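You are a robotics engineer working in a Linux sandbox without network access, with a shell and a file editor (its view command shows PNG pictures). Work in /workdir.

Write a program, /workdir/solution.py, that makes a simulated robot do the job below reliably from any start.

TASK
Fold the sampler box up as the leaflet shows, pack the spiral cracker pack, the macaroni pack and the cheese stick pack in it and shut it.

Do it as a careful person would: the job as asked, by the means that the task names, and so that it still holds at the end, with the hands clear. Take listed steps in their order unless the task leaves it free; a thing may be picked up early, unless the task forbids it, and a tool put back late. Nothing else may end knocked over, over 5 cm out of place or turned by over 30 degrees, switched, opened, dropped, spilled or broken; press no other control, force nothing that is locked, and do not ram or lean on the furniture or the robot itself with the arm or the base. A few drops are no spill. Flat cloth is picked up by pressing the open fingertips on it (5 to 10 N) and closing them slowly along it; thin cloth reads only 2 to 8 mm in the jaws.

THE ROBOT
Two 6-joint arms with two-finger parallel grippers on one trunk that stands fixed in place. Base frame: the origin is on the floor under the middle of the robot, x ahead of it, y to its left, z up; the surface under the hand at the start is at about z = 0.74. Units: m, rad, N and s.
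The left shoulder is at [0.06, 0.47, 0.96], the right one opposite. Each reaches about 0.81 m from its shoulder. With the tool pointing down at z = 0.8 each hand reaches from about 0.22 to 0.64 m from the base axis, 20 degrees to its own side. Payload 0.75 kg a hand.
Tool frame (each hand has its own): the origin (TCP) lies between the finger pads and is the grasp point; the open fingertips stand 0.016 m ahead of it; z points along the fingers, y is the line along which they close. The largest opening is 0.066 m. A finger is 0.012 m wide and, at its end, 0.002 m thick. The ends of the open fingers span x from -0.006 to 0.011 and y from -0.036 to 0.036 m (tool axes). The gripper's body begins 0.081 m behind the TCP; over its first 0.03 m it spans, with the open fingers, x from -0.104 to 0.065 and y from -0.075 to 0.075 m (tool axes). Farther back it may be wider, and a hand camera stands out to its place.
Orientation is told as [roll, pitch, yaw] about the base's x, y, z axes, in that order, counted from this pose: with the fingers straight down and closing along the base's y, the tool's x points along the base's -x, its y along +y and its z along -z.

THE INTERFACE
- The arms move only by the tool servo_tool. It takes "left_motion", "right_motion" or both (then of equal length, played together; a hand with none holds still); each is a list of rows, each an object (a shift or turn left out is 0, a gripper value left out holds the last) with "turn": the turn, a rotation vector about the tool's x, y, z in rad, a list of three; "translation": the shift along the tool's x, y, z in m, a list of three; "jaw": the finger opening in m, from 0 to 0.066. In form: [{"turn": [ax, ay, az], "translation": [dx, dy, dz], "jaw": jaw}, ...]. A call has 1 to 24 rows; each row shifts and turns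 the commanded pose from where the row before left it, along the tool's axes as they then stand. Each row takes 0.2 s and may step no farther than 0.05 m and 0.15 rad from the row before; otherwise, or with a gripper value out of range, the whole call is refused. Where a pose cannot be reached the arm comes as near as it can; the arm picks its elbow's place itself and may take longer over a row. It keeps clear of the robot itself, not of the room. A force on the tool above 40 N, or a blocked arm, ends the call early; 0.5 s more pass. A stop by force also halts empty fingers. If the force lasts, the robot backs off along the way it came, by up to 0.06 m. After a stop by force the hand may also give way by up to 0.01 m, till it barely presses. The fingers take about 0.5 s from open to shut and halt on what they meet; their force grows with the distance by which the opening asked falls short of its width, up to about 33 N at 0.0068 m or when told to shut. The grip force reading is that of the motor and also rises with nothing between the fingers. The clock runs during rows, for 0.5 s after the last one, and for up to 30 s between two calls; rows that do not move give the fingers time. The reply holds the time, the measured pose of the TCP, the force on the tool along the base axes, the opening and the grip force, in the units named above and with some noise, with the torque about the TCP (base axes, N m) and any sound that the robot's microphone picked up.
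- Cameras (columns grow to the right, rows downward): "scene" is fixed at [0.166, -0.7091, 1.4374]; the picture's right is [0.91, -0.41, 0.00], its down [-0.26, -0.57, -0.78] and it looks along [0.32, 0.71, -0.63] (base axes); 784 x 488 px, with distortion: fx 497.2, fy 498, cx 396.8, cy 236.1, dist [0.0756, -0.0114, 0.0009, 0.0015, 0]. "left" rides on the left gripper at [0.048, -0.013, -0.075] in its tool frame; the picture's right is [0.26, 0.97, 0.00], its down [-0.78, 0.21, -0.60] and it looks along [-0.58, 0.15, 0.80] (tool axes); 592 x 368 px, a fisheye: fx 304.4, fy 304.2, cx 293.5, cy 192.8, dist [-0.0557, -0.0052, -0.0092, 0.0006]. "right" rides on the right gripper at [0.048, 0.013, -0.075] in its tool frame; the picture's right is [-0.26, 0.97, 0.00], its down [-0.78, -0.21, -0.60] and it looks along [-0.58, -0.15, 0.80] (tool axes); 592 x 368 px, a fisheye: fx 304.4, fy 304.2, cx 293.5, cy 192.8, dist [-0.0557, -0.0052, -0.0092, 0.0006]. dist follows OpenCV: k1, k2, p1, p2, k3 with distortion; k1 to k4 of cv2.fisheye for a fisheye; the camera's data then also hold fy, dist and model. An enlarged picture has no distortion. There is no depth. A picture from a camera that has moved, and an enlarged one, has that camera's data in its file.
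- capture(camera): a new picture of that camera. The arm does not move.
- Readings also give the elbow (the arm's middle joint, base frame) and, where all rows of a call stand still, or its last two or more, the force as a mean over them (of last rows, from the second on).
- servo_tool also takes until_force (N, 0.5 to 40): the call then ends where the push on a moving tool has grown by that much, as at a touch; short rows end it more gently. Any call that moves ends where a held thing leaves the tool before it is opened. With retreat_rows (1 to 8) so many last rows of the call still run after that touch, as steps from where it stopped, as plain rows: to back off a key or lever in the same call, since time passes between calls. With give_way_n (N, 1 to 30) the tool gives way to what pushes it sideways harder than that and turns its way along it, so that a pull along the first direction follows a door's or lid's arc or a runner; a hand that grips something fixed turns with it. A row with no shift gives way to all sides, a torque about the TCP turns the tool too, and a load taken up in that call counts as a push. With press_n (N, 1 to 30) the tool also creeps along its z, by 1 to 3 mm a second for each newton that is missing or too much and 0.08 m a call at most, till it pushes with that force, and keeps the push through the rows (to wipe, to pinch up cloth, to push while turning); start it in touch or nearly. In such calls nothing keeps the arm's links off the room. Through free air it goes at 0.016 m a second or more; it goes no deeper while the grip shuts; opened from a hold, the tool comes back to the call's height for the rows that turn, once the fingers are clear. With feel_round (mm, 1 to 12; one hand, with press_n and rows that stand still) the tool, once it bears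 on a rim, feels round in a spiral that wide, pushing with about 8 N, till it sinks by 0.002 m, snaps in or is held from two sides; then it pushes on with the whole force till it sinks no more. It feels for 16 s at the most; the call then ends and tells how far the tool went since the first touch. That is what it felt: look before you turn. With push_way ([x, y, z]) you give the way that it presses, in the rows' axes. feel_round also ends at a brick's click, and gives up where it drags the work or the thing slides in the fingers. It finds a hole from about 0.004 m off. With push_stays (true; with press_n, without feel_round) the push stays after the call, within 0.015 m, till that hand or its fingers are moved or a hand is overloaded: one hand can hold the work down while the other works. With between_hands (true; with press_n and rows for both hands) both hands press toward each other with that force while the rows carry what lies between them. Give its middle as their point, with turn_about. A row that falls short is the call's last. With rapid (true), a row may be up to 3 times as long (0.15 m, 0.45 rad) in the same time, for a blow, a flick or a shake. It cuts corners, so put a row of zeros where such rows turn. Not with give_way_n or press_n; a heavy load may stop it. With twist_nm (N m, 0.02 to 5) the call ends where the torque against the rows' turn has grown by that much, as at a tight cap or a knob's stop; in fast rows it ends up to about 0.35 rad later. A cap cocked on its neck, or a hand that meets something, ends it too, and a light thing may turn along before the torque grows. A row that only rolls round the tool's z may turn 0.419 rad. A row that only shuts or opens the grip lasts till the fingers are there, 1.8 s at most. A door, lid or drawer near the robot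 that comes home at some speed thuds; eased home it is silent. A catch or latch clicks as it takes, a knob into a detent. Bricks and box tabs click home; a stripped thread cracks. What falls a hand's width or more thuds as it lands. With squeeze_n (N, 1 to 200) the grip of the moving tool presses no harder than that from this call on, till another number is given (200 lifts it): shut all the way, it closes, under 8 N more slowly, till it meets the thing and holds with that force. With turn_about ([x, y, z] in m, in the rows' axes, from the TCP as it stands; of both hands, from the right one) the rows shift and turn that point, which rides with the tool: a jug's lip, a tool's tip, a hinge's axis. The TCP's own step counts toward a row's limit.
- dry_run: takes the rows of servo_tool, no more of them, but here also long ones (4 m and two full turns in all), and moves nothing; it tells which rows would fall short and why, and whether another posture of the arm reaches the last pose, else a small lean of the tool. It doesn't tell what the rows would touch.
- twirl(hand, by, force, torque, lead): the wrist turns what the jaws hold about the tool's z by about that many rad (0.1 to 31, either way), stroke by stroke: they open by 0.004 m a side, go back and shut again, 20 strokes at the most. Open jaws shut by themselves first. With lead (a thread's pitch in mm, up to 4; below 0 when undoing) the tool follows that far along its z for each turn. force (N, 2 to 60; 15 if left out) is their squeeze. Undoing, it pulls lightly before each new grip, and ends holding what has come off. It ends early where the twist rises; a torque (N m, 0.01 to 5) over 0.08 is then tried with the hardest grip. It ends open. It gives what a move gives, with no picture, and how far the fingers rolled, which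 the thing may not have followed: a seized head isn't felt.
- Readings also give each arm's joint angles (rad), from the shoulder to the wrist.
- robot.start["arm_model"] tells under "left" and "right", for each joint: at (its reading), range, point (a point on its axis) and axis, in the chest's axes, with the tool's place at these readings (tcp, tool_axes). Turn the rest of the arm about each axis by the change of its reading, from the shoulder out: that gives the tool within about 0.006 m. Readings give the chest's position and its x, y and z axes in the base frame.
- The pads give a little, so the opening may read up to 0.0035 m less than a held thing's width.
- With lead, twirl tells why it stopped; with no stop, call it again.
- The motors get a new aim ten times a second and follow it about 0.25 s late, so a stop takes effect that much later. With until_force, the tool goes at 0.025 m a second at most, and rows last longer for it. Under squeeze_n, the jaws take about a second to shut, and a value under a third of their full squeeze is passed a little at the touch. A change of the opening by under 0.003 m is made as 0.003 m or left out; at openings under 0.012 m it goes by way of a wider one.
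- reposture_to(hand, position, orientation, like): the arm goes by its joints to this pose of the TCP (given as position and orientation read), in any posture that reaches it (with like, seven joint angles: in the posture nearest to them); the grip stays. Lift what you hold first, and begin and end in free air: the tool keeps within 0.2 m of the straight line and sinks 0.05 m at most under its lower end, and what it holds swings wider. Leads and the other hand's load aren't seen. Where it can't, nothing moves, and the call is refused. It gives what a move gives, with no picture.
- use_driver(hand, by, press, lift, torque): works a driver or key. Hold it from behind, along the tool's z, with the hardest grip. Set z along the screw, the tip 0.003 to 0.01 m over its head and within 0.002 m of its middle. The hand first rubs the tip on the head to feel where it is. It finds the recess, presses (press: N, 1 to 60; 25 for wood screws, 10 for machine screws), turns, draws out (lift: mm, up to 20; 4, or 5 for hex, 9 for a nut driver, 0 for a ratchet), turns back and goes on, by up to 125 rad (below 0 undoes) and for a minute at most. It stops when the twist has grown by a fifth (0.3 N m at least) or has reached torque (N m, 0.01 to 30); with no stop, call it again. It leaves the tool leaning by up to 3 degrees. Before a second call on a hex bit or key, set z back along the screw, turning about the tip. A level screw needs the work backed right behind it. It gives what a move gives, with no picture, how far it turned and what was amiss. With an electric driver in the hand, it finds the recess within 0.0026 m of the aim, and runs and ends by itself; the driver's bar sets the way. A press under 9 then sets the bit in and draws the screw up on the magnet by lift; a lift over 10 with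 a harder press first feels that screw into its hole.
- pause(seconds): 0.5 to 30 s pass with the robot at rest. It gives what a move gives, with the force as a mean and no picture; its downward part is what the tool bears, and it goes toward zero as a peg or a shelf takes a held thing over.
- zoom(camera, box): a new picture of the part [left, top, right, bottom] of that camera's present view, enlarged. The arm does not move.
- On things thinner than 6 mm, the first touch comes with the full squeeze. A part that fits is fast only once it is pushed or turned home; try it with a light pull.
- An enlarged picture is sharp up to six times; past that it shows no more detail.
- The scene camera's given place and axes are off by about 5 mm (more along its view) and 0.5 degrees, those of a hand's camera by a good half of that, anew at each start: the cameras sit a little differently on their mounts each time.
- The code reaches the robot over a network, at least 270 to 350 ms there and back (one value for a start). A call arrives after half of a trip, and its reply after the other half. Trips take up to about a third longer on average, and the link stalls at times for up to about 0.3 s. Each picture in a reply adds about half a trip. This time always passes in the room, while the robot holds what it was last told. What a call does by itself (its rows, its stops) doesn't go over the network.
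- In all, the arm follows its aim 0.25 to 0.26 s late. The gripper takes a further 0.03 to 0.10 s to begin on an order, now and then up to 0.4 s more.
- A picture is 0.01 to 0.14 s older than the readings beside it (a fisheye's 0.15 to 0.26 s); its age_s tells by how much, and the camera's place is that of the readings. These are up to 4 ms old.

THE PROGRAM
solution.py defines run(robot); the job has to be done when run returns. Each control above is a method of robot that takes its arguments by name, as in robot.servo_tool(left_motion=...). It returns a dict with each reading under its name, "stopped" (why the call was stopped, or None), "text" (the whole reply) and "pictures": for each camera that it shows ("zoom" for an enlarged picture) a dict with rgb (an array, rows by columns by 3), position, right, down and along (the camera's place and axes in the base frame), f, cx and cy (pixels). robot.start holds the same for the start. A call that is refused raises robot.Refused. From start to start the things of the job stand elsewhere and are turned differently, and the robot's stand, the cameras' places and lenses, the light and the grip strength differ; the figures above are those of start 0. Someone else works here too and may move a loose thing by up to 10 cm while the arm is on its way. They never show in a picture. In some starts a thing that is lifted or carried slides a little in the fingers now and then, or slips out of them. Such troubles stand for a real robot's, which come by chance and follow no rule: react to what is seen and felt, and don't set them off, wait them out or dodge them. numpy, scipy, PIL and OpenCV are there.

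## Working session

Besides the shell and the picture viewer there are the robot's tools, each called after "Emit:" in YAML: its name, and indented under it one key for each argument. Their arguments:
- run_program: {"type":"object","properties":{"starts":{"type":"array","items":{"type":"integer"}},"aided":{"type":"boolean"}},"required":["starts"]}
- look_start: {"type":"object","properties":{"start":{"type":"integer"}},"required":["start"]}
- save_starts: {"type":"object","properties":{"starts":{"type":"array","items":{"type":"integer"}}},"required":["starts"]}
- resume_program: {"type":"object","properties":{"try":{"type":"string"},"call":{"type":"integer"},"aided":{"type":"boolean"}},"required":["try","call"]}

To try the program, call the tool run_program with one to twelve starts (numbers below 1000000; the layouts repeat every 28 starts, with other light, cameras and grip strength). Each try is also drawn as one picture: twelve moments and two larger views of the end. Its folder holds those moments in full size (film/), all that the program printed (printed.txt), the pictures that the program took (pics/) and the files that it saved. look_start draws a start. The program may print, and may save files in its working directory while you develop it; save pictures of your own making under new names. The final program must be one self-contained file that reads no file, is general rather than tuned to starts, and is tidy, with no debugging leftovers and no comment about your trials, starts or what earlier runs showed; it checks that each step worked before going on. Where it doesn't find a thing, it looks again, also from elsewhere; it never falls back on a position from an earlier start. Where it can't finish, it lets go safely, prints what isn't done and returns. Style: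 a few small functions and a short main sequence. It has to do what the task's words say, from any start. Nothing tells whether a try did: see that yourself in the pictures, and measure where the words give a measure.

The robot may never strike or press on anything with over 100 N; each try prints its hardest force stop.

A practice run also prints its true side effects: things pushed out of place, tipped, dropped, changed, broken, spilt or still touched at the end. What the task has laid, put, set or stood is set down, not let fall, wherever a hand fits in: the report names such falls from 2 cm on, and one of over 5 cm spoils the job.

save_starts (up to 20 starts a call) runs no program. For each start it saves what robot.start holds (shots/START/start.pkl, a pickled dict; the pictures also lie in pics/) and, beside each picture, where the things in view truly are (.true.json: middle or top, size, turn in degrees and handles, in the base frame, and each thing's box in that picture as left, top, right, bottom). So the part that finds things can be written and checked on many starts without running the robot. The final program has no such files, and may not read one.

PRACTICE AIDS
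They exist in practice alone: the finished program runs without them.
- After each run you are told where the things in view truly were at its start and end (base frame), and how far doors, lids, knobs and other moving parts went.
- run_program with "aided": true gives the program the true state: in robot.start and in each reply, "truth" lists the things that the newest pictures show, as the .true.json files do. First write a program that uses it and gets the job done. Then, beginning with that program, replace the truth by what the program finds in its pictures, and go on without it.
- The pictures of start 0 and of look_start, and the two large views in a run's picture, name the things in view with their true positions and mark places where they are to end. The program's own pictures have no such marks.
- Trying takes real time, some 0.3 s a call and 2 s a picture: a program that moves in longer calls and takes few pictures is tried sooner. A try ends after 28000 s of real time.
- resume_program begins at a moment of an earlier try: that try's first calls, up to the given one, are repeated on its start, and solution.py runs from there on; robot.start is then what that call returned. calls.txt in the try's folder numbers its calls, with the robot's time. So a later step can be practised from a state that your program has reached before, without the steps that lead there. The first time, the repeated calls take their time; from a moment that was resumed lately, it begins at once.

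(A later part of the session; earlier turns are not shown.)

```bash
cd /workdir && wc -l src/*.py && cat src/1_model.py src/2_robot.py
```

```text
  195 src/1_model.py
  267 src/2_robot.py
  368 src/3_vision.py
  333 src/4_moves.py
  461 src/5_steps.py
 1624 total
"""Fold the sampler box up as its leaflet shows, pack the three snack packs in it and shut it.

Poses are 4x4 matrices in metres; a hand's pose is that of its fingertips.  Points on the box and jaw openings
are in millimetres and crease angles in degrees.  In the box's frame u runs across it, away from the robot,
v toward its front wall and z up.

Card springs back to about 0.6 of the angle it was held at, so every wall is bent well past upright.  The lid has
no catch: its flap is left springy and holds it shut from inside the front wall.
"""
from contextlib import suppress

import cv2
import numpy as np
from numpy import radians
from numpy.linalg import inv, norm
from scipy.spatial.distance import cdist
from scipy.spatial.transform import Rotation

TABLE = 0.74
TIP = 0.016
U, V, Z = np.eye(3)
DOWN = np.diag([-1.0, 1.0, -1.0])


class Trouble(Exception):
    """A step did not come out as it should."""


def require(condition, trouble):
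    if not condition:
        raise Trouble(trouble)


# ---------------------------------------------------------------------------------------------- geometry

def vec(*values):
    return np.array(values, float)


def unit(v):
    return v / norm(v)


def polar(degrees):
    return vec(np.cos(radians(degrees)), np.sin(radians(degrees)))


def rotation(turn):
    return cv2.Rodrigues(np.asarray(turn, float))[0]


def spin(degrees):
    return rotation(Z * radians(degrees))


def lean(u=0, v=0):
    """The fingers' direction when the wrist leans by these angles toward +u and +v."""
    return unit(vec(-np.tan(radians(u)), -np.tan(radians(v)), -1))


def axes(z, y):
    y = unit(y - z * (y @ z))
    return np.column_stack([np.cross(y, z), y, z])


def rigid(position, R=np.eye(3)):
    T = np.eye(4)
    T[:3, :3], T[:3, 3] = R, position
    return T


def about(point, turn):
    R = rotation(turn)
    return rigid(point - R @ point, R)


def apply(T, points):
    return np.asarray(points) @ T[:3, :3].T + T[:3, 3]


def gap(T, S):
    """The shift and turn that lead from pose S to pose T."""
    return np.r_[T[:3, 3] - S[:3, 3], Rotation.from_matrix(T[:3, :3] @ S[:3, :3].T).as_rotvec()]


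def nudge(T, step):
    return rigid(T[:3, 3] + step[:3], rotation(step[3:]) @ T[:3, :3])


def moved(T, z, along=vec(0, 0, 0)):
    """Pose T raised by z and shifted by along, in millimetres."""
    return rigid(T[:3, 3] + (along + z * Z) / 1000, T[:3, :3])


def lying(place, height=0.0):
    """The pose of a thing that lies on the table at place = (x, y, yaw in radians)."""
    return rigid(vec(place[0], place[1], TABLE + height), rotation(Z * place[2]))


def grid(*ranges):
    return np.stack(np.meshgrid(*ranges, indexing='ij'), -1).astype(float)


# ---------------------------------------------------------------------------------------------- the things

def mirrored(outline):
    return [(-u, v) for u, v in outline[::-1]]


def symmetric(half):
    return half + mirrored(half)


SIDE = [(86.5, -78.4), (138, -78.4), (138, 78.4), (86.5, 78.4)]
FRONT_EAR = [(89.5, 78.4), (136.1, 78.4), (136.1, 117.3), (126, 138), (89.5, 138)]
BACK_EAR = [(89.5, -137), (126, -137), (136.1, -117), (136.1, -78.4), (89.5, -78.4)]
WING = [(82.6, -279.3), (125.3, -262.8), (125.3, -186.3), (119, -173.3), (112, -161.2), (103, -149.8),
        (91, -140.6), (82.6, -139.5)]
INNER = [(83.3, 139.5), (80.4, 188.4), (64, 188.4), (63, 191.4), (31, 191.4), (30, 188.4)]
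PANELS = {  # parent, a point on the crease, the crease's axis, counter-clockwise outline on the flat blank
    'base': (None, (0, 0), (1, 0), symmetric([(86.5, -81.5), (86.5, 81.5)])),
    'far side': ('base', (86.5, 0), (0, -1), SIDE),
    'near side': ('base', (-86.5, 0), (0, 1), mirrored(SIDE)),
    'far front ear': ('far side', (0, 78.4), (1, 0), FRONT_EAR),
    'near front ear': ('near side', (0, 78.4), (1, 0), mirrored(FRONT_EAR)),
    'far back ear': ('far side', (0, -78.4), (-1, 0), BACK_EAR),
    'near back ear': ('near side', (0, -78.4), (-1, 0), mirrored(BACK_EAR)),
    'front wall': ('base', (0, 81.5), (1, 0), symmetric([(86.5, 81.5), (86.5, 132.5)])),
    'wall top': ('front wall', (0, 132.5), (1, 0), symmetric([(83.3, 132.5), (83.3, 139.5)])),
    'inner wall': ('wall top', (0, 139.5), (1, 0), symmetric(INNER)),
    'back wall': ('base', (0, -81.5), (-1, 0), symmetric([(86.5, -132.5), (86.5, -81.5)])),
    'lid': ('back wall', (0, -132.5), (-1, 0), symmetric([(82.6, -286), (82.6, -132.5)])),
    'far wing': ('lid', (82, 0), (0, -1), WING),
    'near wing': ('lid', (-82, 0), (0, 1), mirrored(WING)),
    'flap': ('lid', (0, -285.6), (-1, 0), symmetric([(65.5, -328.5), (77.4, -286)])),
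}
CREASES = list(PANELS)[1:]
OUTWARD = {'far': 1, 'near': -1}
WORK_Y = 0.034  # where both hands reach every crease
PACK_V = -9
LABELS = {  # each label's chroma less the table's, how far it may be off, and how bright it may be
    'spiral cracker pack': ((0.5, -0.12), 0.16, 0.6),
    'macaroni pack': ((1.15, -0.05), 0.42, 0.8),
    'cheese stick pack': ((0.3, -1.25), 0.5, 2.5),
}
PACK_POINTS = grid(np.linspace(-19, 19, 3), np.linspace(-52, 52, 7), [0, 28]).reshape(-1, 3) / 1000


def chain(name):
    """A panel and the panels that it hangs on."""
    return [name] + chain(PANELS[name][0]) if name else []


def folded(name, angles):
    """The transform that takes a panel's points from the flat blank to the folded box."""
    parent, point, axis, _ = PANELS[name]
    if parent is None:
        return np.eye(4)
    return folded(parent, angles) @ about(vec(*point, 1.5), vec(*axis, 0) * radians(angles.get(name, 0)))


def panel_point(name, angles, *point):
    return apply(folded(name, angles), vec(*point))


def rim(outline, spacing=5):
    """Points all round an outline with their outward normals, and which of them lie clear of its corners."""
    points, normals, clear = [], [], []
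    for a, b in zip(np.array(outline), np.roll(outline, -1, 0)):
        length, (tu, tv) = norm(b - a), unit(b - a)
        for d in np.linspace(0, length, int(length / spacing) + 1, endpoint=False):
            points.append((a[0] + tu * d, a[1] + tv * d, 0))
            normals.append((tv, -tu, 0))
            clear.append(3 < d < length - 3)
    return np.array(points), np.array(normals), np.array(clear)


RIMS = {name: rim(panel[3]) for name, panel in PANELS.items()}


def panel_pose(place, angles, name):
    """The transform from a panel's points on the flat blank (mm) to the room (m)."""
    return lying(place) @ np.diag([0.001, 0.001, 0.001, 1]) @ folded(name, angles)


def box_points(place, angles):
    """Points spread over all panels."""
    spread = []
    for name, (points, _, _) in RIMS.items():
        middle = points.mean(0)
        rings = [middle + (points[::every] - middle) * size for size, every in ((1, 2), (0.7, 4), (0.35, 8))]
        spread.append(apply(panel_pose(place, angles, name), np.vstack(rings) + 3 * Z))
    return np.vstack(spread)


# ---------------------------------------------------------------------------------------------- the robot

STIFFNESS = vec(90, 165, 185, 60, 135, 28)
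STICTION = vec(4.2, 10.8, 8.7, 4, 3, 5) / 1000
JOINTS = [0, 1, 3, 4, 5, 6]
HAND_BODY = [((-22, -75, -125), (22, 75, -91)), ((20, -30, -112), (66, 30, -80)),
             ((-108, -25, -160), (0, 25, -107)), ((-32, -30, -230), (32, 30, -125))]
HELD_PACK = ((-60, -22, -20), (60, 22, 22))
BLOCK_POINTS = grid([0, 0.5, 1], np.linspace(0, 1, 5), [0, 1]).reshape(-1, 3)


class Arm:
    """One arm: its kinematics, corrected by calibration, and its moves."""

    def __init__(self, rig, name, start):
        model, chest = start['arm_model'][name], np.array(start['chest position'])
        self.rig, self.name, self.side = rig, name, 1 if name == 'left' else -1
        self.zero = np.array(model['at'])[JOINTS]
        self.limits = (np.array(model['range'])[JOINTS] + (0.05, -0.05)).T
        self.limits[0, 2] = 0.3  # the elbow stays bent
        self.points = np.array(model['point'])[JOINTS] + chest
        self.axes = np.array([unit(np.array(model['axis'][j])) for j in JOINTS])
        self.tool = rigid(model['tcp'] + chest, Rotation.from_matrix(np.transpose(model['tool_axes'])).as_matrix())
        self.errors = np.zeros(18)  # joint offsets, the pose of the arm's foot, the pose of its camera
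        self.holds, self.loaded = None, False
        self.read(start)
        self.restart()

    @property
    def other(self):
        return self.rig.right if self.side > 0 else self.rig.left

    def read(self, reply):
        value = lambda key: reply[f'{self.name}_{key}']
        self.q = np.array(value('joint angles'))[JOINTS]
        self.reading = rigid(value('position'), Rotation.from_euler('xyz', value('orientation')).as_matrix() @ DOWN)
        self.force = np.array(reply.get(f'{self.name}_mean force', value('ft_force')))
        self.width, self.grip = 1000 * value('gripper_width'), value('grasp_force')

    def restart(self):
        """Take the present readings as the commanded state."""
        self.command, self.sent, self.aim = self.reading, self.q, self.q
        self.push, self.bias, self.heading = np.zeros(3), np.zeros(6), np.zeros(6)

    def forward(self, q, errors=None):
        """The TCP's pose and the joints' axes and points: as read, or with errors as they truly are."""
        R, t, joint_axes, joint_points = np.eye(3), np.zeros(3), [], []
        if errors is not None:
            q, R = q + errors[:6], rotation(errors[9:12])
            t = self.points[1] - R @ self.points[1] + errors[6:9]
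        for axis, point, angle in zip(self.axes, self.points, q - self.zero):
            joint_axes.append(R @ axis)
            joint_points.append(R @ point + t)
            turn = rotation(axis * angle)
            t, R = t + R @ (point - turn @ point), R @ turn
        return rigid(t, R) @ self.tool, np.array(joint_axes), np.array(joint_points)

    def tip(self, q=None):
        return self.forward(self.q if q is None else q, self.errors)[0] @ rigid(TIP * Z)

    def inverse(self, T, q, weight=0.2):
        """Joint angles near q for the fingertip pose T, and the shift and turn by which they miss it."""
        weights = np.repeat([1, weight], 3)
        for _ in range(40):
            S, joint_axes, joint_points = self.forward(q, self.errors)
            tip = apply(S, TIP * Z)
            miss = np.r_[T[:3, 3] - tip, cv2.Rodrigues(T[:3, :3] @ S[:3, :3].T)[0].ravel()]
            J = (np.c_[np.cross(joint_axes, tip - joint_points), joint_axes] * weights).T
            solve = lambda J: np.linalg.solve(J.T @ J + 2e-5 * np.eye(6), J.T @ (miss * weights))
            step = solve(J)
            step = solve(J * ~((q <= self.limits[0]) & (step < 0) | (q >= self.limits[1]) & (step > 0)))
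            if np.abs(step).max() < 2e-4:
                break
            q = np.clip(q + step * min(1, 0.4 / np.abs(step).max()), *self.limits)
        return q, miss

    def posture(self, T):
        """Joint angles for T with the wrist unflipped, or None."""
        if norm(apply(T, -0.2 * Z) - self.points[1]) < 0.66:
            for roll in (0, -2, 2):
                q, miss = self.inverse(T, vec(0.7, 0.6, 1.4, 0, 0.9, roll))
                if norm(miss) < 0.003 and q[4] > 0:
                    return q
        return None

    def at_ease(self, T, room=0.012, jaw=66, things=None):
        """Joint angles for T if it lies well within reach and has that much room, or None."""
        q = self.posture(T)
        if q is None or q[2] < 0.45 or q[4] < 0.3 or abs(q[3]) > 1.5 or abs(q[5]) > 2.8:
            return None
        return q if self.clearance(q, jaw, things) > room else None

    def blocks(self, jaw):
        """Low and high corners of blocks that enclose the hand, in the fingertips' frame."""
        blocks = HAND_BODY + [HELD_PACK] * self.loaded
        for depth in (10, 30, 50, 70, 90):
            x, y = min(5 + 0.27 * depth, 25), jaw / 2 + min(2 + 0.4 * depth, 26)
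            blocks.append(((-x, -y, -depth), (x, y, min(0, 20 - depth))))
        return np.array(blocks) / 1000

    def body(self, q, jaw):
        """Points on the hand, points along the forearm, and a function for the hand's distance from points."""
        T, _, joints = self.forward(q, self.errors)
        T = T @ rigid(TIP * Z)
        low, high = self.blocks(jaw).transpose(1, 0, 2)

        def distance(points):
            local = apply(inv(T), points)[:, None]
            return norm(np.maximum(0, np.maximum(low - local, local - high)), axis=2).min()

        hand = apply(T, (low[:, None] + BLOCK_POINTS * (high - low)[:, None]).reshape(-1, 3))
        return hand, np.linspace(joints[2], joints[4], 8), distance

    def clearance(self, q, jaw=66, things=None):
        """The arm's distance from the room, the robot's stand, the other arm and, if given, the table and things."""
        hand, forearm, distance = self.body(q, jaw)
        other_hand, other_forearm, other_distance = self.other.body(self.other.q, self.other.width)
        gaps = [self.rig.room(hand).min(), self.rig.room(forearm).min() - 0.04,
                np.maximum(hand[:, 0] - 0.185, hand[:, 2] - 0.84).min(),
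                distance(other_hand) - 0.008, other_distance(hand) - 0.008,
                distance(other_forearm) - 0.043, other_distance(forearm) - 0.043,
                norm(forearm[:, None] - other_forearm, axis=2).min() - 0.078]
        if things is not None:
            gaps += [distance(things), hand[:, 2].min() - TABLE - 0.02]
        return min(gaps)

    def between(self, start, end):
        """Joint rows from start to end, each short enough for one row of servo_tool."""
        count = 1
        while True:
            rows = np.linspace(start, end, count + 1)
            poses = [self.forward(q)[0] for q in rows]
            steps = np.array([gap(a, b) for a, b in zip(poses, poses[1:])])
            excess = max(norm(steps[:, :3], axis=1).max() / 0.032, norm(steps[:, 3:], axis=1).max() / 0.115,
                         np.abs(end - start).max() / count / 0.2)
            if excess <= 1:
                return list(rows[1:])
            count = max(count + 1, int(count * excess))

    def plan(self, way, step=28):
        """Joint rows along straight lines through way points: a pose, (pose, jaw) or (pose, jaw, force).

        The force, a vector or a number for straight down, is made by aiming the soft joints beyond the pose.
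        """
        q, S, push, rows = self.aim, self.tip(self.aim), self.push, []
        for point in way:
            T, jaw, force = (point, None, 0) if isinstance(point, np.ndarray) else (*point, 0)[:3]
            force, leg = -force * Z if np.isscalar(force) else force, gap(T, S)
            count = int(np.ceil(max(1, norm(leg[:3]) * 1000 / step, norm(leg[3:]) / 0.11, norm(force - push) / 10)))
            for share in np.arange(1, count + 1) / count:
                pose = nudge(S, leg * share)
                q, miss = self.inverse(pose, q, 0.04)
                require(norm(miss[3:]) < 0.15, f'a pose is out of the {self.name} arm\'s reach')
                _, joint_axes, joint_points = self.forward(q, self.errors)
                torques = np.cross(joint_axes, pose[:3, 3] - joint_points) @ (push + (force - push) * share)
                rows.append((q + self.bias + torques / STIFFNESS, jaw))
            S, push = T, force
        self.aim, self.push = q, push
        return rows

    def row(self, q, jaw):
        """The servo_tool row to q, overshot by each joint's friction."""
        self.heading = np.clip(self.heading + (q - self.sent) / 0.002, -1, 1)
        T = self.forward(q + STICTION * self.heading)[0]
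        step = gap(inv(self.command) @ T, np.eye(4))
        step /= max(1, norm(step[:3]) / 0.049, norm(step[3:]) / 0.148)
        self.command, self.sent = self.command @ nudge(np.eye(4), step), q
        row = {'translation': step[:3].tolist(), 'turn': step[3:].tolist()}
        return row if jaw is None else {**row, 'jaw': float(jaw) / 1000}

    def go(self, way, step=28, **options):
        self.rig.play({self: self.plan(way, step)}, **options)

    def travel(self, T, jaw=None):
        """Move through free air to T, by that one of a few routes which keeps best clear of everything."""
        end, things, up, routes = self.posture(T), self.rig.things(), vec(0, -0.35, 0.2, 0, 0.15, 0), []
        require(end is not None, f'a pose is out of the {self.name} arm\'s reach')
        for via in ([], [(self.aim + end) / 2 + 0.6 * up], *([self.aim + k * up, end + k * up] for k in (0.6, 1.3, 2))):
            corners = [self.aim, *via, end]
            rows = sum((self.between(a, b) for a, b in zip(corners, corners[1:])), [])
            risk = sum(max(0, 0.02 - self.clearance(q, max(self.width, jaw or 0), things)) ** 2 for q in rows[:-1])
            routes.append((risk + 2e-6 * len(rows), rows))
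            if risk < 1e-5:
                break
        rows = min(routes, key=lambda route: route[0])[1]
        self.aim, self.push = end, np.zeros(3)
        self.rig.play({self: [(q + self.bias, jaw) for q in rows + rows[-1:]]})

    def settle(self, within=1.2):
        """Correct the command till the readings agree with the aim."""
        for _ in range(3):
            miss = gap(self.tip(self.aim), self.tip())
            if norm(miss[:3]) * 1000 < within and norm(miss[3:]) < 0.015:
                break
            change = 0.8 * np.clip(self.aim - self.q, -0.04, 0.04)
            self.bias = self.bias + change
            self.rig.play({self: [(self.sent + change, None)]})


class Rig:
    """The robot and what it knows of the table, the box and the packs."""

    def __init__(self, robot):
        self.robot, self.clicks = robot, 0
        self.left, self.right = self.arms = [Arm(self, name, robot.start) for name in ('left', 'right')]
        self.colours = {}  # the table's colour in each camera
        self.edge = self.ends = self.leaflet = None  # the table's near edge and ends; the leaflet's foot and ends
        self.place, self.angles, self.doubts = None, dict.fromkeys(CREASES, 0.0), dict.fromkeys(CREASES, 0.0)
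        self.packs, self.packed = {}, set()

    @property
    def box(self):
        return lying(self.place)

    def pose(self, point, z, y, jaw=0):
        """The hand pose in the box's frame that has the finger on the +y side at point."""
        R = axes(z, y)
        return self.box @ rigid((vec(*point) - R[:, 1] * jaw / 2) / 1000, R)

    def expect(self, angles, doubt=40):
        """Note the angles at which creases should now come to rest, and by how much they may be off."""
        self.angles.update(angles)
        self.doubts.update(dict.fromkeys(angles, doubt))

    def things(self):
        return np.vstack([box_points(self.place, self.angles)] + [apply(T, PACK_POINTS) for T in self.packs.values()])

    def room(self, points):
        """How far points lie from the leaflet and from the wall behind the table."""
        x, y, z = points.T
        foot, right, left = self.leaflet
        sheet = np.maximum(foot - 0.005 + 0.25 * np.minimum(z - TABLE, 0.35) - x, np.maximum(y - left, right - y))
        return np.minimum(sheet, self.edge + 0.435 - x)

    def take(self, reply):
        self.clicks += reply['text'].count('click')
        for arm in self.arms:
            arm.read(reply)
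        return reply

    def pause(self, seconds):
        self.take(self.robot.pause(seconds=seconds))

    def play(self, plans, **options):
        """Send each arm's joint rows, together."""
        rows = {}
        for arm, plan in plans.items():
            starts = [arm.sent] + [q for q, _ in plan]
            rows[arm] = [(p, jaw) for start, (q, jaw) in zip(starts, plan) for p in arm.between(start, q)]
        count = max(map(len, rows.values()))
        rows = {arm: plan + plan[-1:] * (count - len(plan)) for arm, plan in rows.items()}
        for first in range(0, count, 24):
            motion = {f'{arm.name}_motion': [arm.row(*r) for r in plan[first:first + 24]] for arm, plan in rows.items()}
            reply = self.take(self.robot.servo_tool(**motion, **options))
            stopped = reply['stopped']
            if stopped and 'left the tool' in stopped:
                done = first + int(stopped.split('row ')[1].split()[0]) - 1
                rest = {arm: rows[arm][done:] if arm in rows else [(arm.sent, None)] for arm in self.arms}
                for arm in self.arms:
                    arm.command, arm.sent = arm.reading, arm.q
                return self.play(rest, **options)
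            if stopped or 'short' in reply['text']:
                for arm in self.arms if stopped else rows:
                    arm.restart()
                raise Trouble(stopped or 'an arm fell short of its pose')
```

```bash
cd /workdir && cat src/3_vision.py
```

```text
# ---------------------------------------------------------------------------------------------- pictures

CARD = vec(0.27, -0.17)  # the card's chroma less the table's
WHITE = vec(0.1, 0.08)
ERROR_SPREAD = np.repeat([0.06, 0.004, 0.01, 0.003, 0.002, 0.005], [6, 3, 2, 1, 3, 3])


def chroma(rgb):
    """Log red and blue over green, which shading leaves unchanged."""
    rgb = rgb.astype(np.float32) + 1
    return np.log(rgb[..., [0, 2]] / rgb[..., 1:2])


def table_colour(rgb):
    """The table's chroma and brightness, from a picture that shows both table and card."""
    rgb = cv2.blur(rgb, (5, 5))
    rgb = rgb[(rgb[..., 1] > 70) & (rgb.max(2) < 245)]
    tints = chroma(rgb)
    counts, reds, blues = np.histogram2d(*tints.T, bins=100, range=[[-0.4, 0.6], [-0.8, 0.2]])
    counts = cv2.GaussianBlur(counts, (0, 0), 1.5)
    pairs = counts[:-27, 17:] * np.sqrt(counts[27:, :-17])
    i, j = np.unravel_index(pairs.argmax(), pairs.shape)
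    distance = norm(tints - vec(reds[i], blues[j + 17]) - 0.005, axis=1)
    return np.median(np.c_[tints, rgb[:, 1]][distance < max(0.04, distance.min() + 0.01)], 0)


def sample(image, pixels):
    flat = pixels.reshape(-1, 2).astype(np.float32)
    rows = np.resize(flat, (len(flat) // 1000 + 1, 1000, 2))
    return cv2.remap(image, rows, None, cv2.INTER_LINEAR).ravel()[:len(flat)].reshape(pixels.shape[:-1])


def shrunk(mask, pixels):
    """A mask shrunk or, for a negative number, grown by that many pixels."""
    return (cv2.erode if pixels > 0 else cv2.dilate)(mask, np.ones((2 * abs(pixels) + 1,) * 2, np.uint8))


class View:
    """A new picture from an arm's camera or, with no arm, from the scene camera."""

    def __init__(self, rig, arm=None):
        name = arm.name if arm else 'scene'
        self.lens = rig.robot.capture(camera=name)['pictures'][name]
        self.arm, self.rgb = arm, self.lens['rgb']
        self.given = rigid(self.lens['position'], np.transpose([self.lens[k] for k in ('right', 'down', 'along')]))
        if arm:
            self.q, self.mount = arm.q, inv(arm.reading) @ self.given
        self.pose = self.camera(arm.errors if arm else np.zeros(6))
        self.paint(rig.colours[name] if name in rig.colours else table_colour(self.rgb))

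    def camera(self, errors):
        if self.arm is None:
            return nudge(self.given, errors)
        return self.arm.forward(self.q, errors)[0] @ nudge(self.mount, errors[12:])

    def paint(self, colour):
        """Work out where the picture shows card, table and other lit things."""
        smooth, green = cv2.blur(self.rgb, (3, 3)), self.rgb[..., 1].astype(np.float32)
        tint, share = chroma(smooth) - colour[:2], CARD / (CARD @ CARD)
        along, across = tint @ share, np.abs(tint @ unit(vec(-CARD[1], CARD[0])))
        self.colour, self.tint, self.bright = colour, tint, smooth[..., 1] / colour[2]
        self.card = ((np.abs(along - 1.15) < 0.5) & (across < 0.1) & (self.bright > 0.25)).astype(np.float32)
        self.table = ((np.abs(along) < 0.3) & (across < 0.08) & (self.bright > 0.35)).astype(np.float32)
        self.white = (norm(tint - WHITE, axis=2) < 0.15) & (self.bright > 0.8)
        count, parts = cv2.connectedComponents(np.uint8(shrunk(np.maximum(self.table, self.white), 1)))
        open_table = np.bincount(parts[shrunk(self.table, 4) > 0], minlength=count) > 200
        self.backdrop = shrunk(np.float32(open_table[parts]), -1)  # the table and the leaflet, but no label or logo
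        self.green = cv2.GaussianBlur(green, (0, 0), 0.7)
        self.brown = cv2.GaussianBlur(((chroma(self.rgb) - colour[:2]) @ share * green).astype(np.float32), (0, 0), 0.7)

    def project(self, points, pose=None):
        pose, k = self.pose if pose is None else pose, self.lens['dist']
        x, y, z = np.moveaxis(apply(inv(pose), points), -1, 0)
        r = np.hypot(x, y) + 1e-12
        if self.lens['model'] == 'fisheye':
            angle = np.minimum(np.arctan2(r, z), 1.4)
            scale = angle * np.polyval([k[3], k[2], k[1], k[0], 1], angle ** 2) / r
            x, y = x * scale, y * scale
        else:
            x, y = x / np.maximum(z, r / 2), y / np.maximum(z, r / 2)
            r2 = x * x + y * y
            scale = np.polyval([k[4], k[1], k[0], 1], r2)
            x, y = (x * scale + 2 * k[2] * x * y + k[3] * (r2 + 2 * x * x),
                    y * scale + 2 * k[3] * x * y + k[2] * (r2 + 2 * y * y))
        return np.stack([self.lens['f'] * x + self.lens['cx'], self.lens['fy'] * y + self.lens['cy']], -1)

    def millimetre(self, points):
        """How many pixels a millimetre takes up at each of these points."""
        return self.lens['f'] * 0.001 / norm(points - self.pose[:3, 3], axis=1, keepdims=True)

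    def at(self, image, points):
        return sample(image, self.project(points))

    def shadow(self, place, angles, names):
        """Where the picture would show these panels."""
        mask = np.zeros(self.green.shape, np.uint8)
        for name in names:
            for face in (0, 3):
                pixels = self.project(apply(panel_pose(place, angles, name), RIMS[name][0] + face * Z))
                cv2.fillPoly(mask, [np.round(pixels * 16).astype(np.int32)], 1, shift=4)
        return mask.astype(np.float32)

    def contour(self, place, angles, names):
        """Those points of these panels' rims that have no card behind them, with their tangents and panels."""
        behind, points, tangents, owners = self.shadow(place, angles, PANELS), [], [], []
        for name in names:
            T, (flat, normals, clear) = panel_pose(place, angles, name), RIMS[name]
            eye = apply(inv(T), self.pose[:3, 3])
            cut_shows = ((eye - flat) * normals).sum(1, keepdims=True) > 0
            P = apply(T, flat + Z * (1.5 + np.sign(eye[2] - 1.5) * (1.5 - 2 * cut_shows)))
            N = normals @ T[:3, :3].T * 1000
            along = np.cross(T[:3, 2] * 1000, N)
            pixels, outward, _ = self.edge_frames(P, along, N)
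            free = sum(sample(behind, pixels + outward * (2 + self.millimetre(P) * d)) for d in (3, 6)) == 0
            keep = clear & free & ((pixels > 12) & (pixels + 12 < self.green.shape[::-1])).all(1)
            points += list(P[keep])
            tangents += list(np.c_[along, N][keep])
            owners += [name] * keep.sum()
        return np.reshape(points, (-1, 3)), np.reshape(tangents, (-1, 6)), np.array(owners)

    def edge_frames(self, points, tangents, normals):
        """Edge points in the picture, with unit vectors across (outward) and along the edge."""
        pixels = self.project(points)
        along = self.project(points + tangents * 1e-3) - pixels
        along /= norm(along, axis=1)[:, None] + 1e-9
        across = along[:, ::-1] * (1, -1)
        outward = self.project(points + normals * 1e-3) - pixels
        return pixels, across * np.sign((across * outward).sum(1))[:, None], along

    def edges(self, points, directions, reach):
        """Where card ends near each point: the pixels, their outward normals, and which were found."""
        pixels, outward, along = self.edge_frames(points, directions[:, :3], directions[:, 3:])
        offsets = np.arange(-reach - 8, reach + 8.1, 0.5)
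        lines = pixels[:, None] + outward[:, None] * offsets[:, None]
        brown = sum(sample(self.brown, lines + along[:, None] * k) for k in (-1, 0, 1)) / 3
        green = sample(self.green, lines)
        share, i = brown / np.maximum(green, 30), np.arange(16, len(offsets) - 16)
        card = (np.abs(share[:, i - 6] - 1.05) < 0.4) & (np.abs(share[:, i - 12] - 1.05) < 0.4) & (green[:, i - 8] > 35)
        table = (share[:, i + 12] < 0.45) & (np.maximum(green[:, i + 12], green[:, i + 16]) > 0.62 * green[:, i - 8])
        drop = brown[:, i - 2] - brown[:, i + 2]
        score = drop * (card & table) * (1 - 0.3 * np.abs(offsets[i]) / reach)
        n, best = np.arange(len(points)), np.clip(score.argmax(1), 1, len(i) - 2)
        before, peak, after = (drop[n, best + k] for k in (-1, 0, 1))
        offset = offsets[i][best] + 0.5 * np.clip((before - after) / (2 * (before - 2 * peak + after) - 1e-6), -1, 1)
        return pixels + outward * offset[:, None], outward, score[n, best] > 0.2 * green[n, i[best] - 8] + 1


def jacobian(function, x, step=1e-5):
    value = function(x)
    return value, np.column_stack([(function(x + e * step) - value) / step for e in np.eye(len(x))])


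def robust_fit(misses, x, prior, reach, noise):
    """Least squares with outliers: the parameters, the data's information on them, and the misses that are left."""
    for turn in range(5):
        miss, J = jacobian(misses, x)
        scale = max(0.4, reach * 0.7 ** turn)
        weight = 1 / (max(scale, noise) * (1 + (miss / scale) ** 2)) ** 2
        information = J.T @ (J * weight[:, None])
        x = x - np.linalg.solve(information + np.diag(prior ** -2), J.T @ (weight * miss) + x / prior ** 2)
    return x, information, misses(x)


def best_run(scores):
    """The sum, start and end of the stretch of scores that has the greatest sum."""
    total = np.r_[0, np.cumsum(scores)]
    end = np.argmax(total - np.minimum.accumulate(total))
    start = np.argmin(total[:end + 1])
    return total[end] - total[start], start, end - 1


def measure_table(rig, views):
    """Find the table's near edge and its ends, and the foot of the leaflet that stands on it."""
    xs, ys = np.arange(0.1, 0.95, 0.002), np.arange(-0.8, 0.8, 0.004)
    cells = grid(xs, ys, [TABLE])[:, :, 0]
    table = sum(view.at(view.table, cells) for view in views)
    near = np.convolve(np.minimum(table.sum(1), 40) - 20, np.ones(220), 'valid').argmax()
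    right = np.convolve(np.minimum(table[near:near + 220], 2).sum(0), np.ones(325), 'valid').argmax()
    rig.edge, rig.ends = xs[near], (ys[right], ys[right + 324])
    top = np.minimum(1, table + sum(view.at(view.card, cells) for view in views))
    _, right, left, foot = max(best_run(top[i - 4] - top[i + 4] - 0.4) + (i,) for i in range(near + 150, near + 200))
    rig.leaflet = xs[foot], ys[right], ys[left]


def rough_place(views, place, angles, reach, turns):
    """The place, within reach of a given one and at one of these turns, at which the box best covers the card."""
    size, eye, best = 0.004, views[0].pose[:3, 3], []
    steps = np.arange(-int(reach / size) - 95, int(reach / size) + 96) * size
    cells = grid(place[0] + steps, place[1] + steps, [TABLE + 0.003])[:, :, 0]
    votes = sum(view.at(view.card - view.backdrop, cells) for view in views)
    for yaw in place[2] + radians(turns):
        shape = np.zeros((191, 191), np.float32)
        for name in PANELS:
            rays = apply(panel_pose((*place[:2], yaw), angles, name), RIMS[name][0]) - eye
            outline = (eye + rays * (TABLE - eye[2]) / np.minimum(rays[:, 2:], -0.03))[:, :2] - place[:2]
            cv2.fillPoly(shape, [np.round((outline[:, ::-1] / size + 95) * 16).astype(np.int32)], 1, shift=4)
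        match = cv2.matchTemplate(votes, 2 * shape - shrunk(shape, -8), cv2.TM_CCORR)
        best.append((match.max(), *cells[95:-95, 95:-95].reshape(-1, 3)[match.argmax(), :2], yaw))
    return vec(*max(best)[1:])


def fit_camera(rig, view, reaches, spread=(0.02, 0.1)):
    """The camera's pose in the flat blank's frame, as its outline gives it, and that pose's weight; or None."""
    for reach in reaches:
        points, directions, _ = view.contour(rig.place, rig.angles, PANELS)
        if len(points) < 25:
            return None
        pixels, outward, found = view.edges(points, directions, reach)
        if found.sum() < 25:
            return None
        misses = lambda x: ((view.project(points, nudge(view.pose, x)) - pixels) * outward).sum(1)[found]
        step, information, left = robust_fit(misses, np.zeros(6), np.repeat(spread, 3), reach / 5, 0.4)
        view.pose = nudge(view.pose, step)
    if (np.abs(left) < 0.8).sum() < max(25, 0.6 * len(left)):
        return None
    R = np.kron(np.eye(2), rig.box[:3, :3])
    scatter = inv(information / 3 + np.diag(np.repeat(spread, 3) ** -2) / 100) + np.diag(np.repeat([2e-4, 1e-3], 3) ** 2)
    return inv(rig.box) @ view.pose, R.T @ inv(scatter) @ R


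def adjust(rig, fits):
    """Find the arms' errors and the blank's place that best explain the fitted camera poses; return the misfits."""
    slots = {rig.left: np.arange(18), rig.right: np.arange(18, 36), None: np.arange(36, 42)}
    prior = np.diag(np.r_[ERROR_SPREAD, ERROR_SPREAD, [0.007] * 6, [1e3] * 3] ** -2)
    x, misfits = np.r_[rig.left.errors, rig.right.errors, np.zeros(6), rig.place], {}
    for turn in range(6):
        H, gradient = prior.copy(), prior @ x
        for view, (pose, weight) in fits.items():
            used = np.r_[slots[view.arm], 42:45]
            miss, J = jacobian(lambda y: gap(inv(lying(y[-3:])) @ view.camera(y[:-3]), pose), x[used], 1e-6)
            misfits[view] = miss @ weight @ miss
            weight = weight / (1 + misfits[view] / (20 * 10 ** max(0, 3 - turn)))
            H[np.ix_(used, used)] += J.T @ weight @ J
            gradient[used] += J.T @ weight @ miss
        x = x - np.linalg.solve(H, gradient)
    rig.left.errors, rig.right.errors, rig.place = x[:18], x[18:36], x[42:]
    for view in fits:
        view.pose = view.camera(x[slots[view.arm]])
    return misfits


def search_angles(views, place, angles, doubts):
    """The crease angles, within their doubts, at which the box best covers the card that the views show."""
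    found = dict(angles)
    for name in [name for name in CREASES if doubts[name] > 5] * 2:
        moving = [panel for panel in PANELS if name in chain(panel)]
        still = set(PANELS).difference(moving)
        votes = [(view.card - view.backdrop) * (1 - view.shadow(place, found, still)) for view in views]

        def score(angle):
            shadows = [view.shadow(place, {**found, name: angle}, moving) for view in views]
            return sum(map(np.vdot, votes, shadows)) - 3 * abs(angle - angles[name])

        tried = np.arange(-48 if 'ear' in name else 0, 115, 3)
        found[name] = max(tried[np.abs(tried - angles[name]) < 3 * doubts[name]], key=score)
    return found


def fit_outline(views, place, angles, names, prior):
    """Fit the place and the creases to the rims of these panels.

    Returns both, the doubts that remain on them, and the number of rim points that lie on edges.
    """
    x = np.zeros(len(prior))
    for reach in (12, 6, 3, 3):
        edges, start = [], x
        for view in views:
            points, directions, owners = view.contour(place, angles, names)
            if len(points):
                size = view.millimetre(points)
                pixels, outward, found = view.edges(points, directions, round(reach * np.median(size)) + 1)
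                motions = point_motions(place, angles, points[found], owners[found])
                edges.append((view, points[found], motions, pixels[found], (outward / size)[found]))
        if sum(len(edge[1]) for edge in edges) < 15:
            return place, angles, prior, 0

        def misses(x):
            return np.concatenate([((view.project(points + motions @ (x - start)) - pixels) * outward).sum(1)
                                   for view, points, motions, pixels, outward in edges])

        x, information, left = robust_fit(misses, start, prior, 0.7 * reach, 0.8)
        place = place + (x - start)[:3]
        angles = {name: angles[name] + turn for name, turn in zip(CREASES, (x - start)[3:])}
    doubts = np.sqrt(np.diag(inv(information + np.diag(prior ** -2))))
    return place, angles, doubts, (np.abs(left) < 1).sum()


def contradiction(views, place, angles):
    """The share of the box's visible outline that has card outside it or the backdrop inside it."""
    wrong = seen = 0
    for view in views:
        shadow = view.shadow(place, angles, PANELS)
        inside, outside = shrunk(shadow, 4) - shrunk(shadow, 9), shrunk(shadow, -9) - shrunk(shadow, -4)
        wrong += np.vdot(inside, view.backdrop) + np.vdot(outside, shrunk(view.card, 3))
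        seen += np.vdot(inside + outside, view.backdrop + view.card) / 2
    return wrong / max(seen, 1)


def fit_from(rig, views, place, spread):
    """Fit the box from a first guess at its place: a score, the place, the angles, and the doubts on both."""
    prior = np.r_[spread, spread, 6 * spread, np.clip([rig.doubts[name] for name in CREASES], 1, 6)]
    sure = [name for name in PANELS if all(rig.doubts.get(crease, 0) <= 5 for crease in chain(name))]
    place = fit_outline(views, place, rig.angles, sure, prior)[0]
    angles = search_angles(views, place, rig.angles, rig.doubts)
    place, angles, doubts, matches = fit_outline(views, place, angles, PANELS, prior)
    wrong = contradiction(views, place, angles)
    DEBUG.append((matches, wrong, place, angles, doubts))
    return matches * (0.12 - wrong) if matches >= 20 else 0, place, angles, doubts


def fit_box(rig, views, guesses, spread):
    """Update the box's place and creases.  Returns the doubt that remains on the place, or None if they don't fit."""
    DEBUG.clear()
    score, place, angles, doubts = max((fit_from(rig, views, guess, spread) for guess in guesses), key=lambda fit: fit[0])
    if score <= 0:
        return None
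    rig.place = place
    for name, doubt in zip(CREASES, doubts[3:]):
        if rig.doubts[name]:
            rig.angles[name], rig.doubts[name] = angles[name], max(doubt, 1.5)
    return max(doubts[:3] * (1, 1, 0.15))


DEBUG = []


def point_motions(place, angles, points, owners):
    """How points on the panels move with the box's x, y and yaw and with each crease's angle."""
    motions = [np.tile(U, (len(points), 1)), np.tile(V, (len(points), 1)), np.cross(Z, points - lying(place)[:3, 3])]
    for name in CREASES:
        (_, point, axis, _), T = PANELS[name], panel_pose(place, angles, name)
        turned = np.cross(T[:3, :3] @ vec(*axis, 0) * 1000, points - apply(T, vec(*point, 1.5))) * radians(1)
        motions.append(turned * np.array([name in chain(owner) for owner in owners])[:, None])
    return np.stack(motions, -1)


def label_templates(size):
    """Templates, in cells of that many millimetres, for a label's band, its white patch and its surroundings."""
    u, v = np.meshgrid(np.arange(-18, 19, size), np.arange(-51, 52, size), indexing='ij')
    band, patch = np.abs(v) < 24, (np.abs(u) < 16.5) & (np.abs(v - 12.5) < 8.5)
    near = np.abs(v) < 33
    share = lambda mask: mask.astype(np.float32) / mask.sum()
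    return share(band & ~patch) - share(patch | near & ~band) / 2, share(patch) - share(near & ~patch) / 2, share(~band)


def fit_pack(rig, view, name):
    """The pose of a pack, by the label on its top, or None if the view does not show it."""
    colour, slack, brightest = LABELS[name]
    band = (norm(view.tint - colour, axis=2) < slack) & (0.12 < view.bright) & (view.bright < brightest)
    masks = np.float32([band, view.white, (norm(view.tint, axis=2) > 0.8) & ~band])
    eye = view.pose[:3, 3]
    place = (*eye[:2], 0)
    for size, reach, turns in ((3, 300, np.arange(0, 360, 10)), (1, 60, np.arange(-9, 10, 1.5))):
        cells, best = grid(*[np.arange(-reach, reach + 1, size) / 1000] * 2, [0])[:, :, 0], []
        for yaw in place[2] + radians(turns):
            points = apply(lying((*place[:2], yaw), 0.028), cells)
            pixels = view.project(points)
            coloured, white, foreign = (cv2.filter2D(sample(mask, pixels), -1, template, borderType=0).clip(0)
                                        for mask, template in zip(masks, label_templates(size)))
            steep = norm(points - eye, axis=2) < 1.6 * (eye[2] - TABLE - 0.028)
            on_table = (np.abs(points[..., :2] - (rig.edge + 0.22, np.mean(rig.ends))) < (0.22, 0.64)).all(-1)
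            score = (np.sqrt(coloured * white) - 3 * foreign) * (steep & on_table)
            best.append((score.max(), *points.reshape(-1, 3)[score.argmax(), :2], yaw))
        score, *place = max(best)
    DEBUG[:] = score, lying(place)
    return lying(place) if score > 0.56 else None
```

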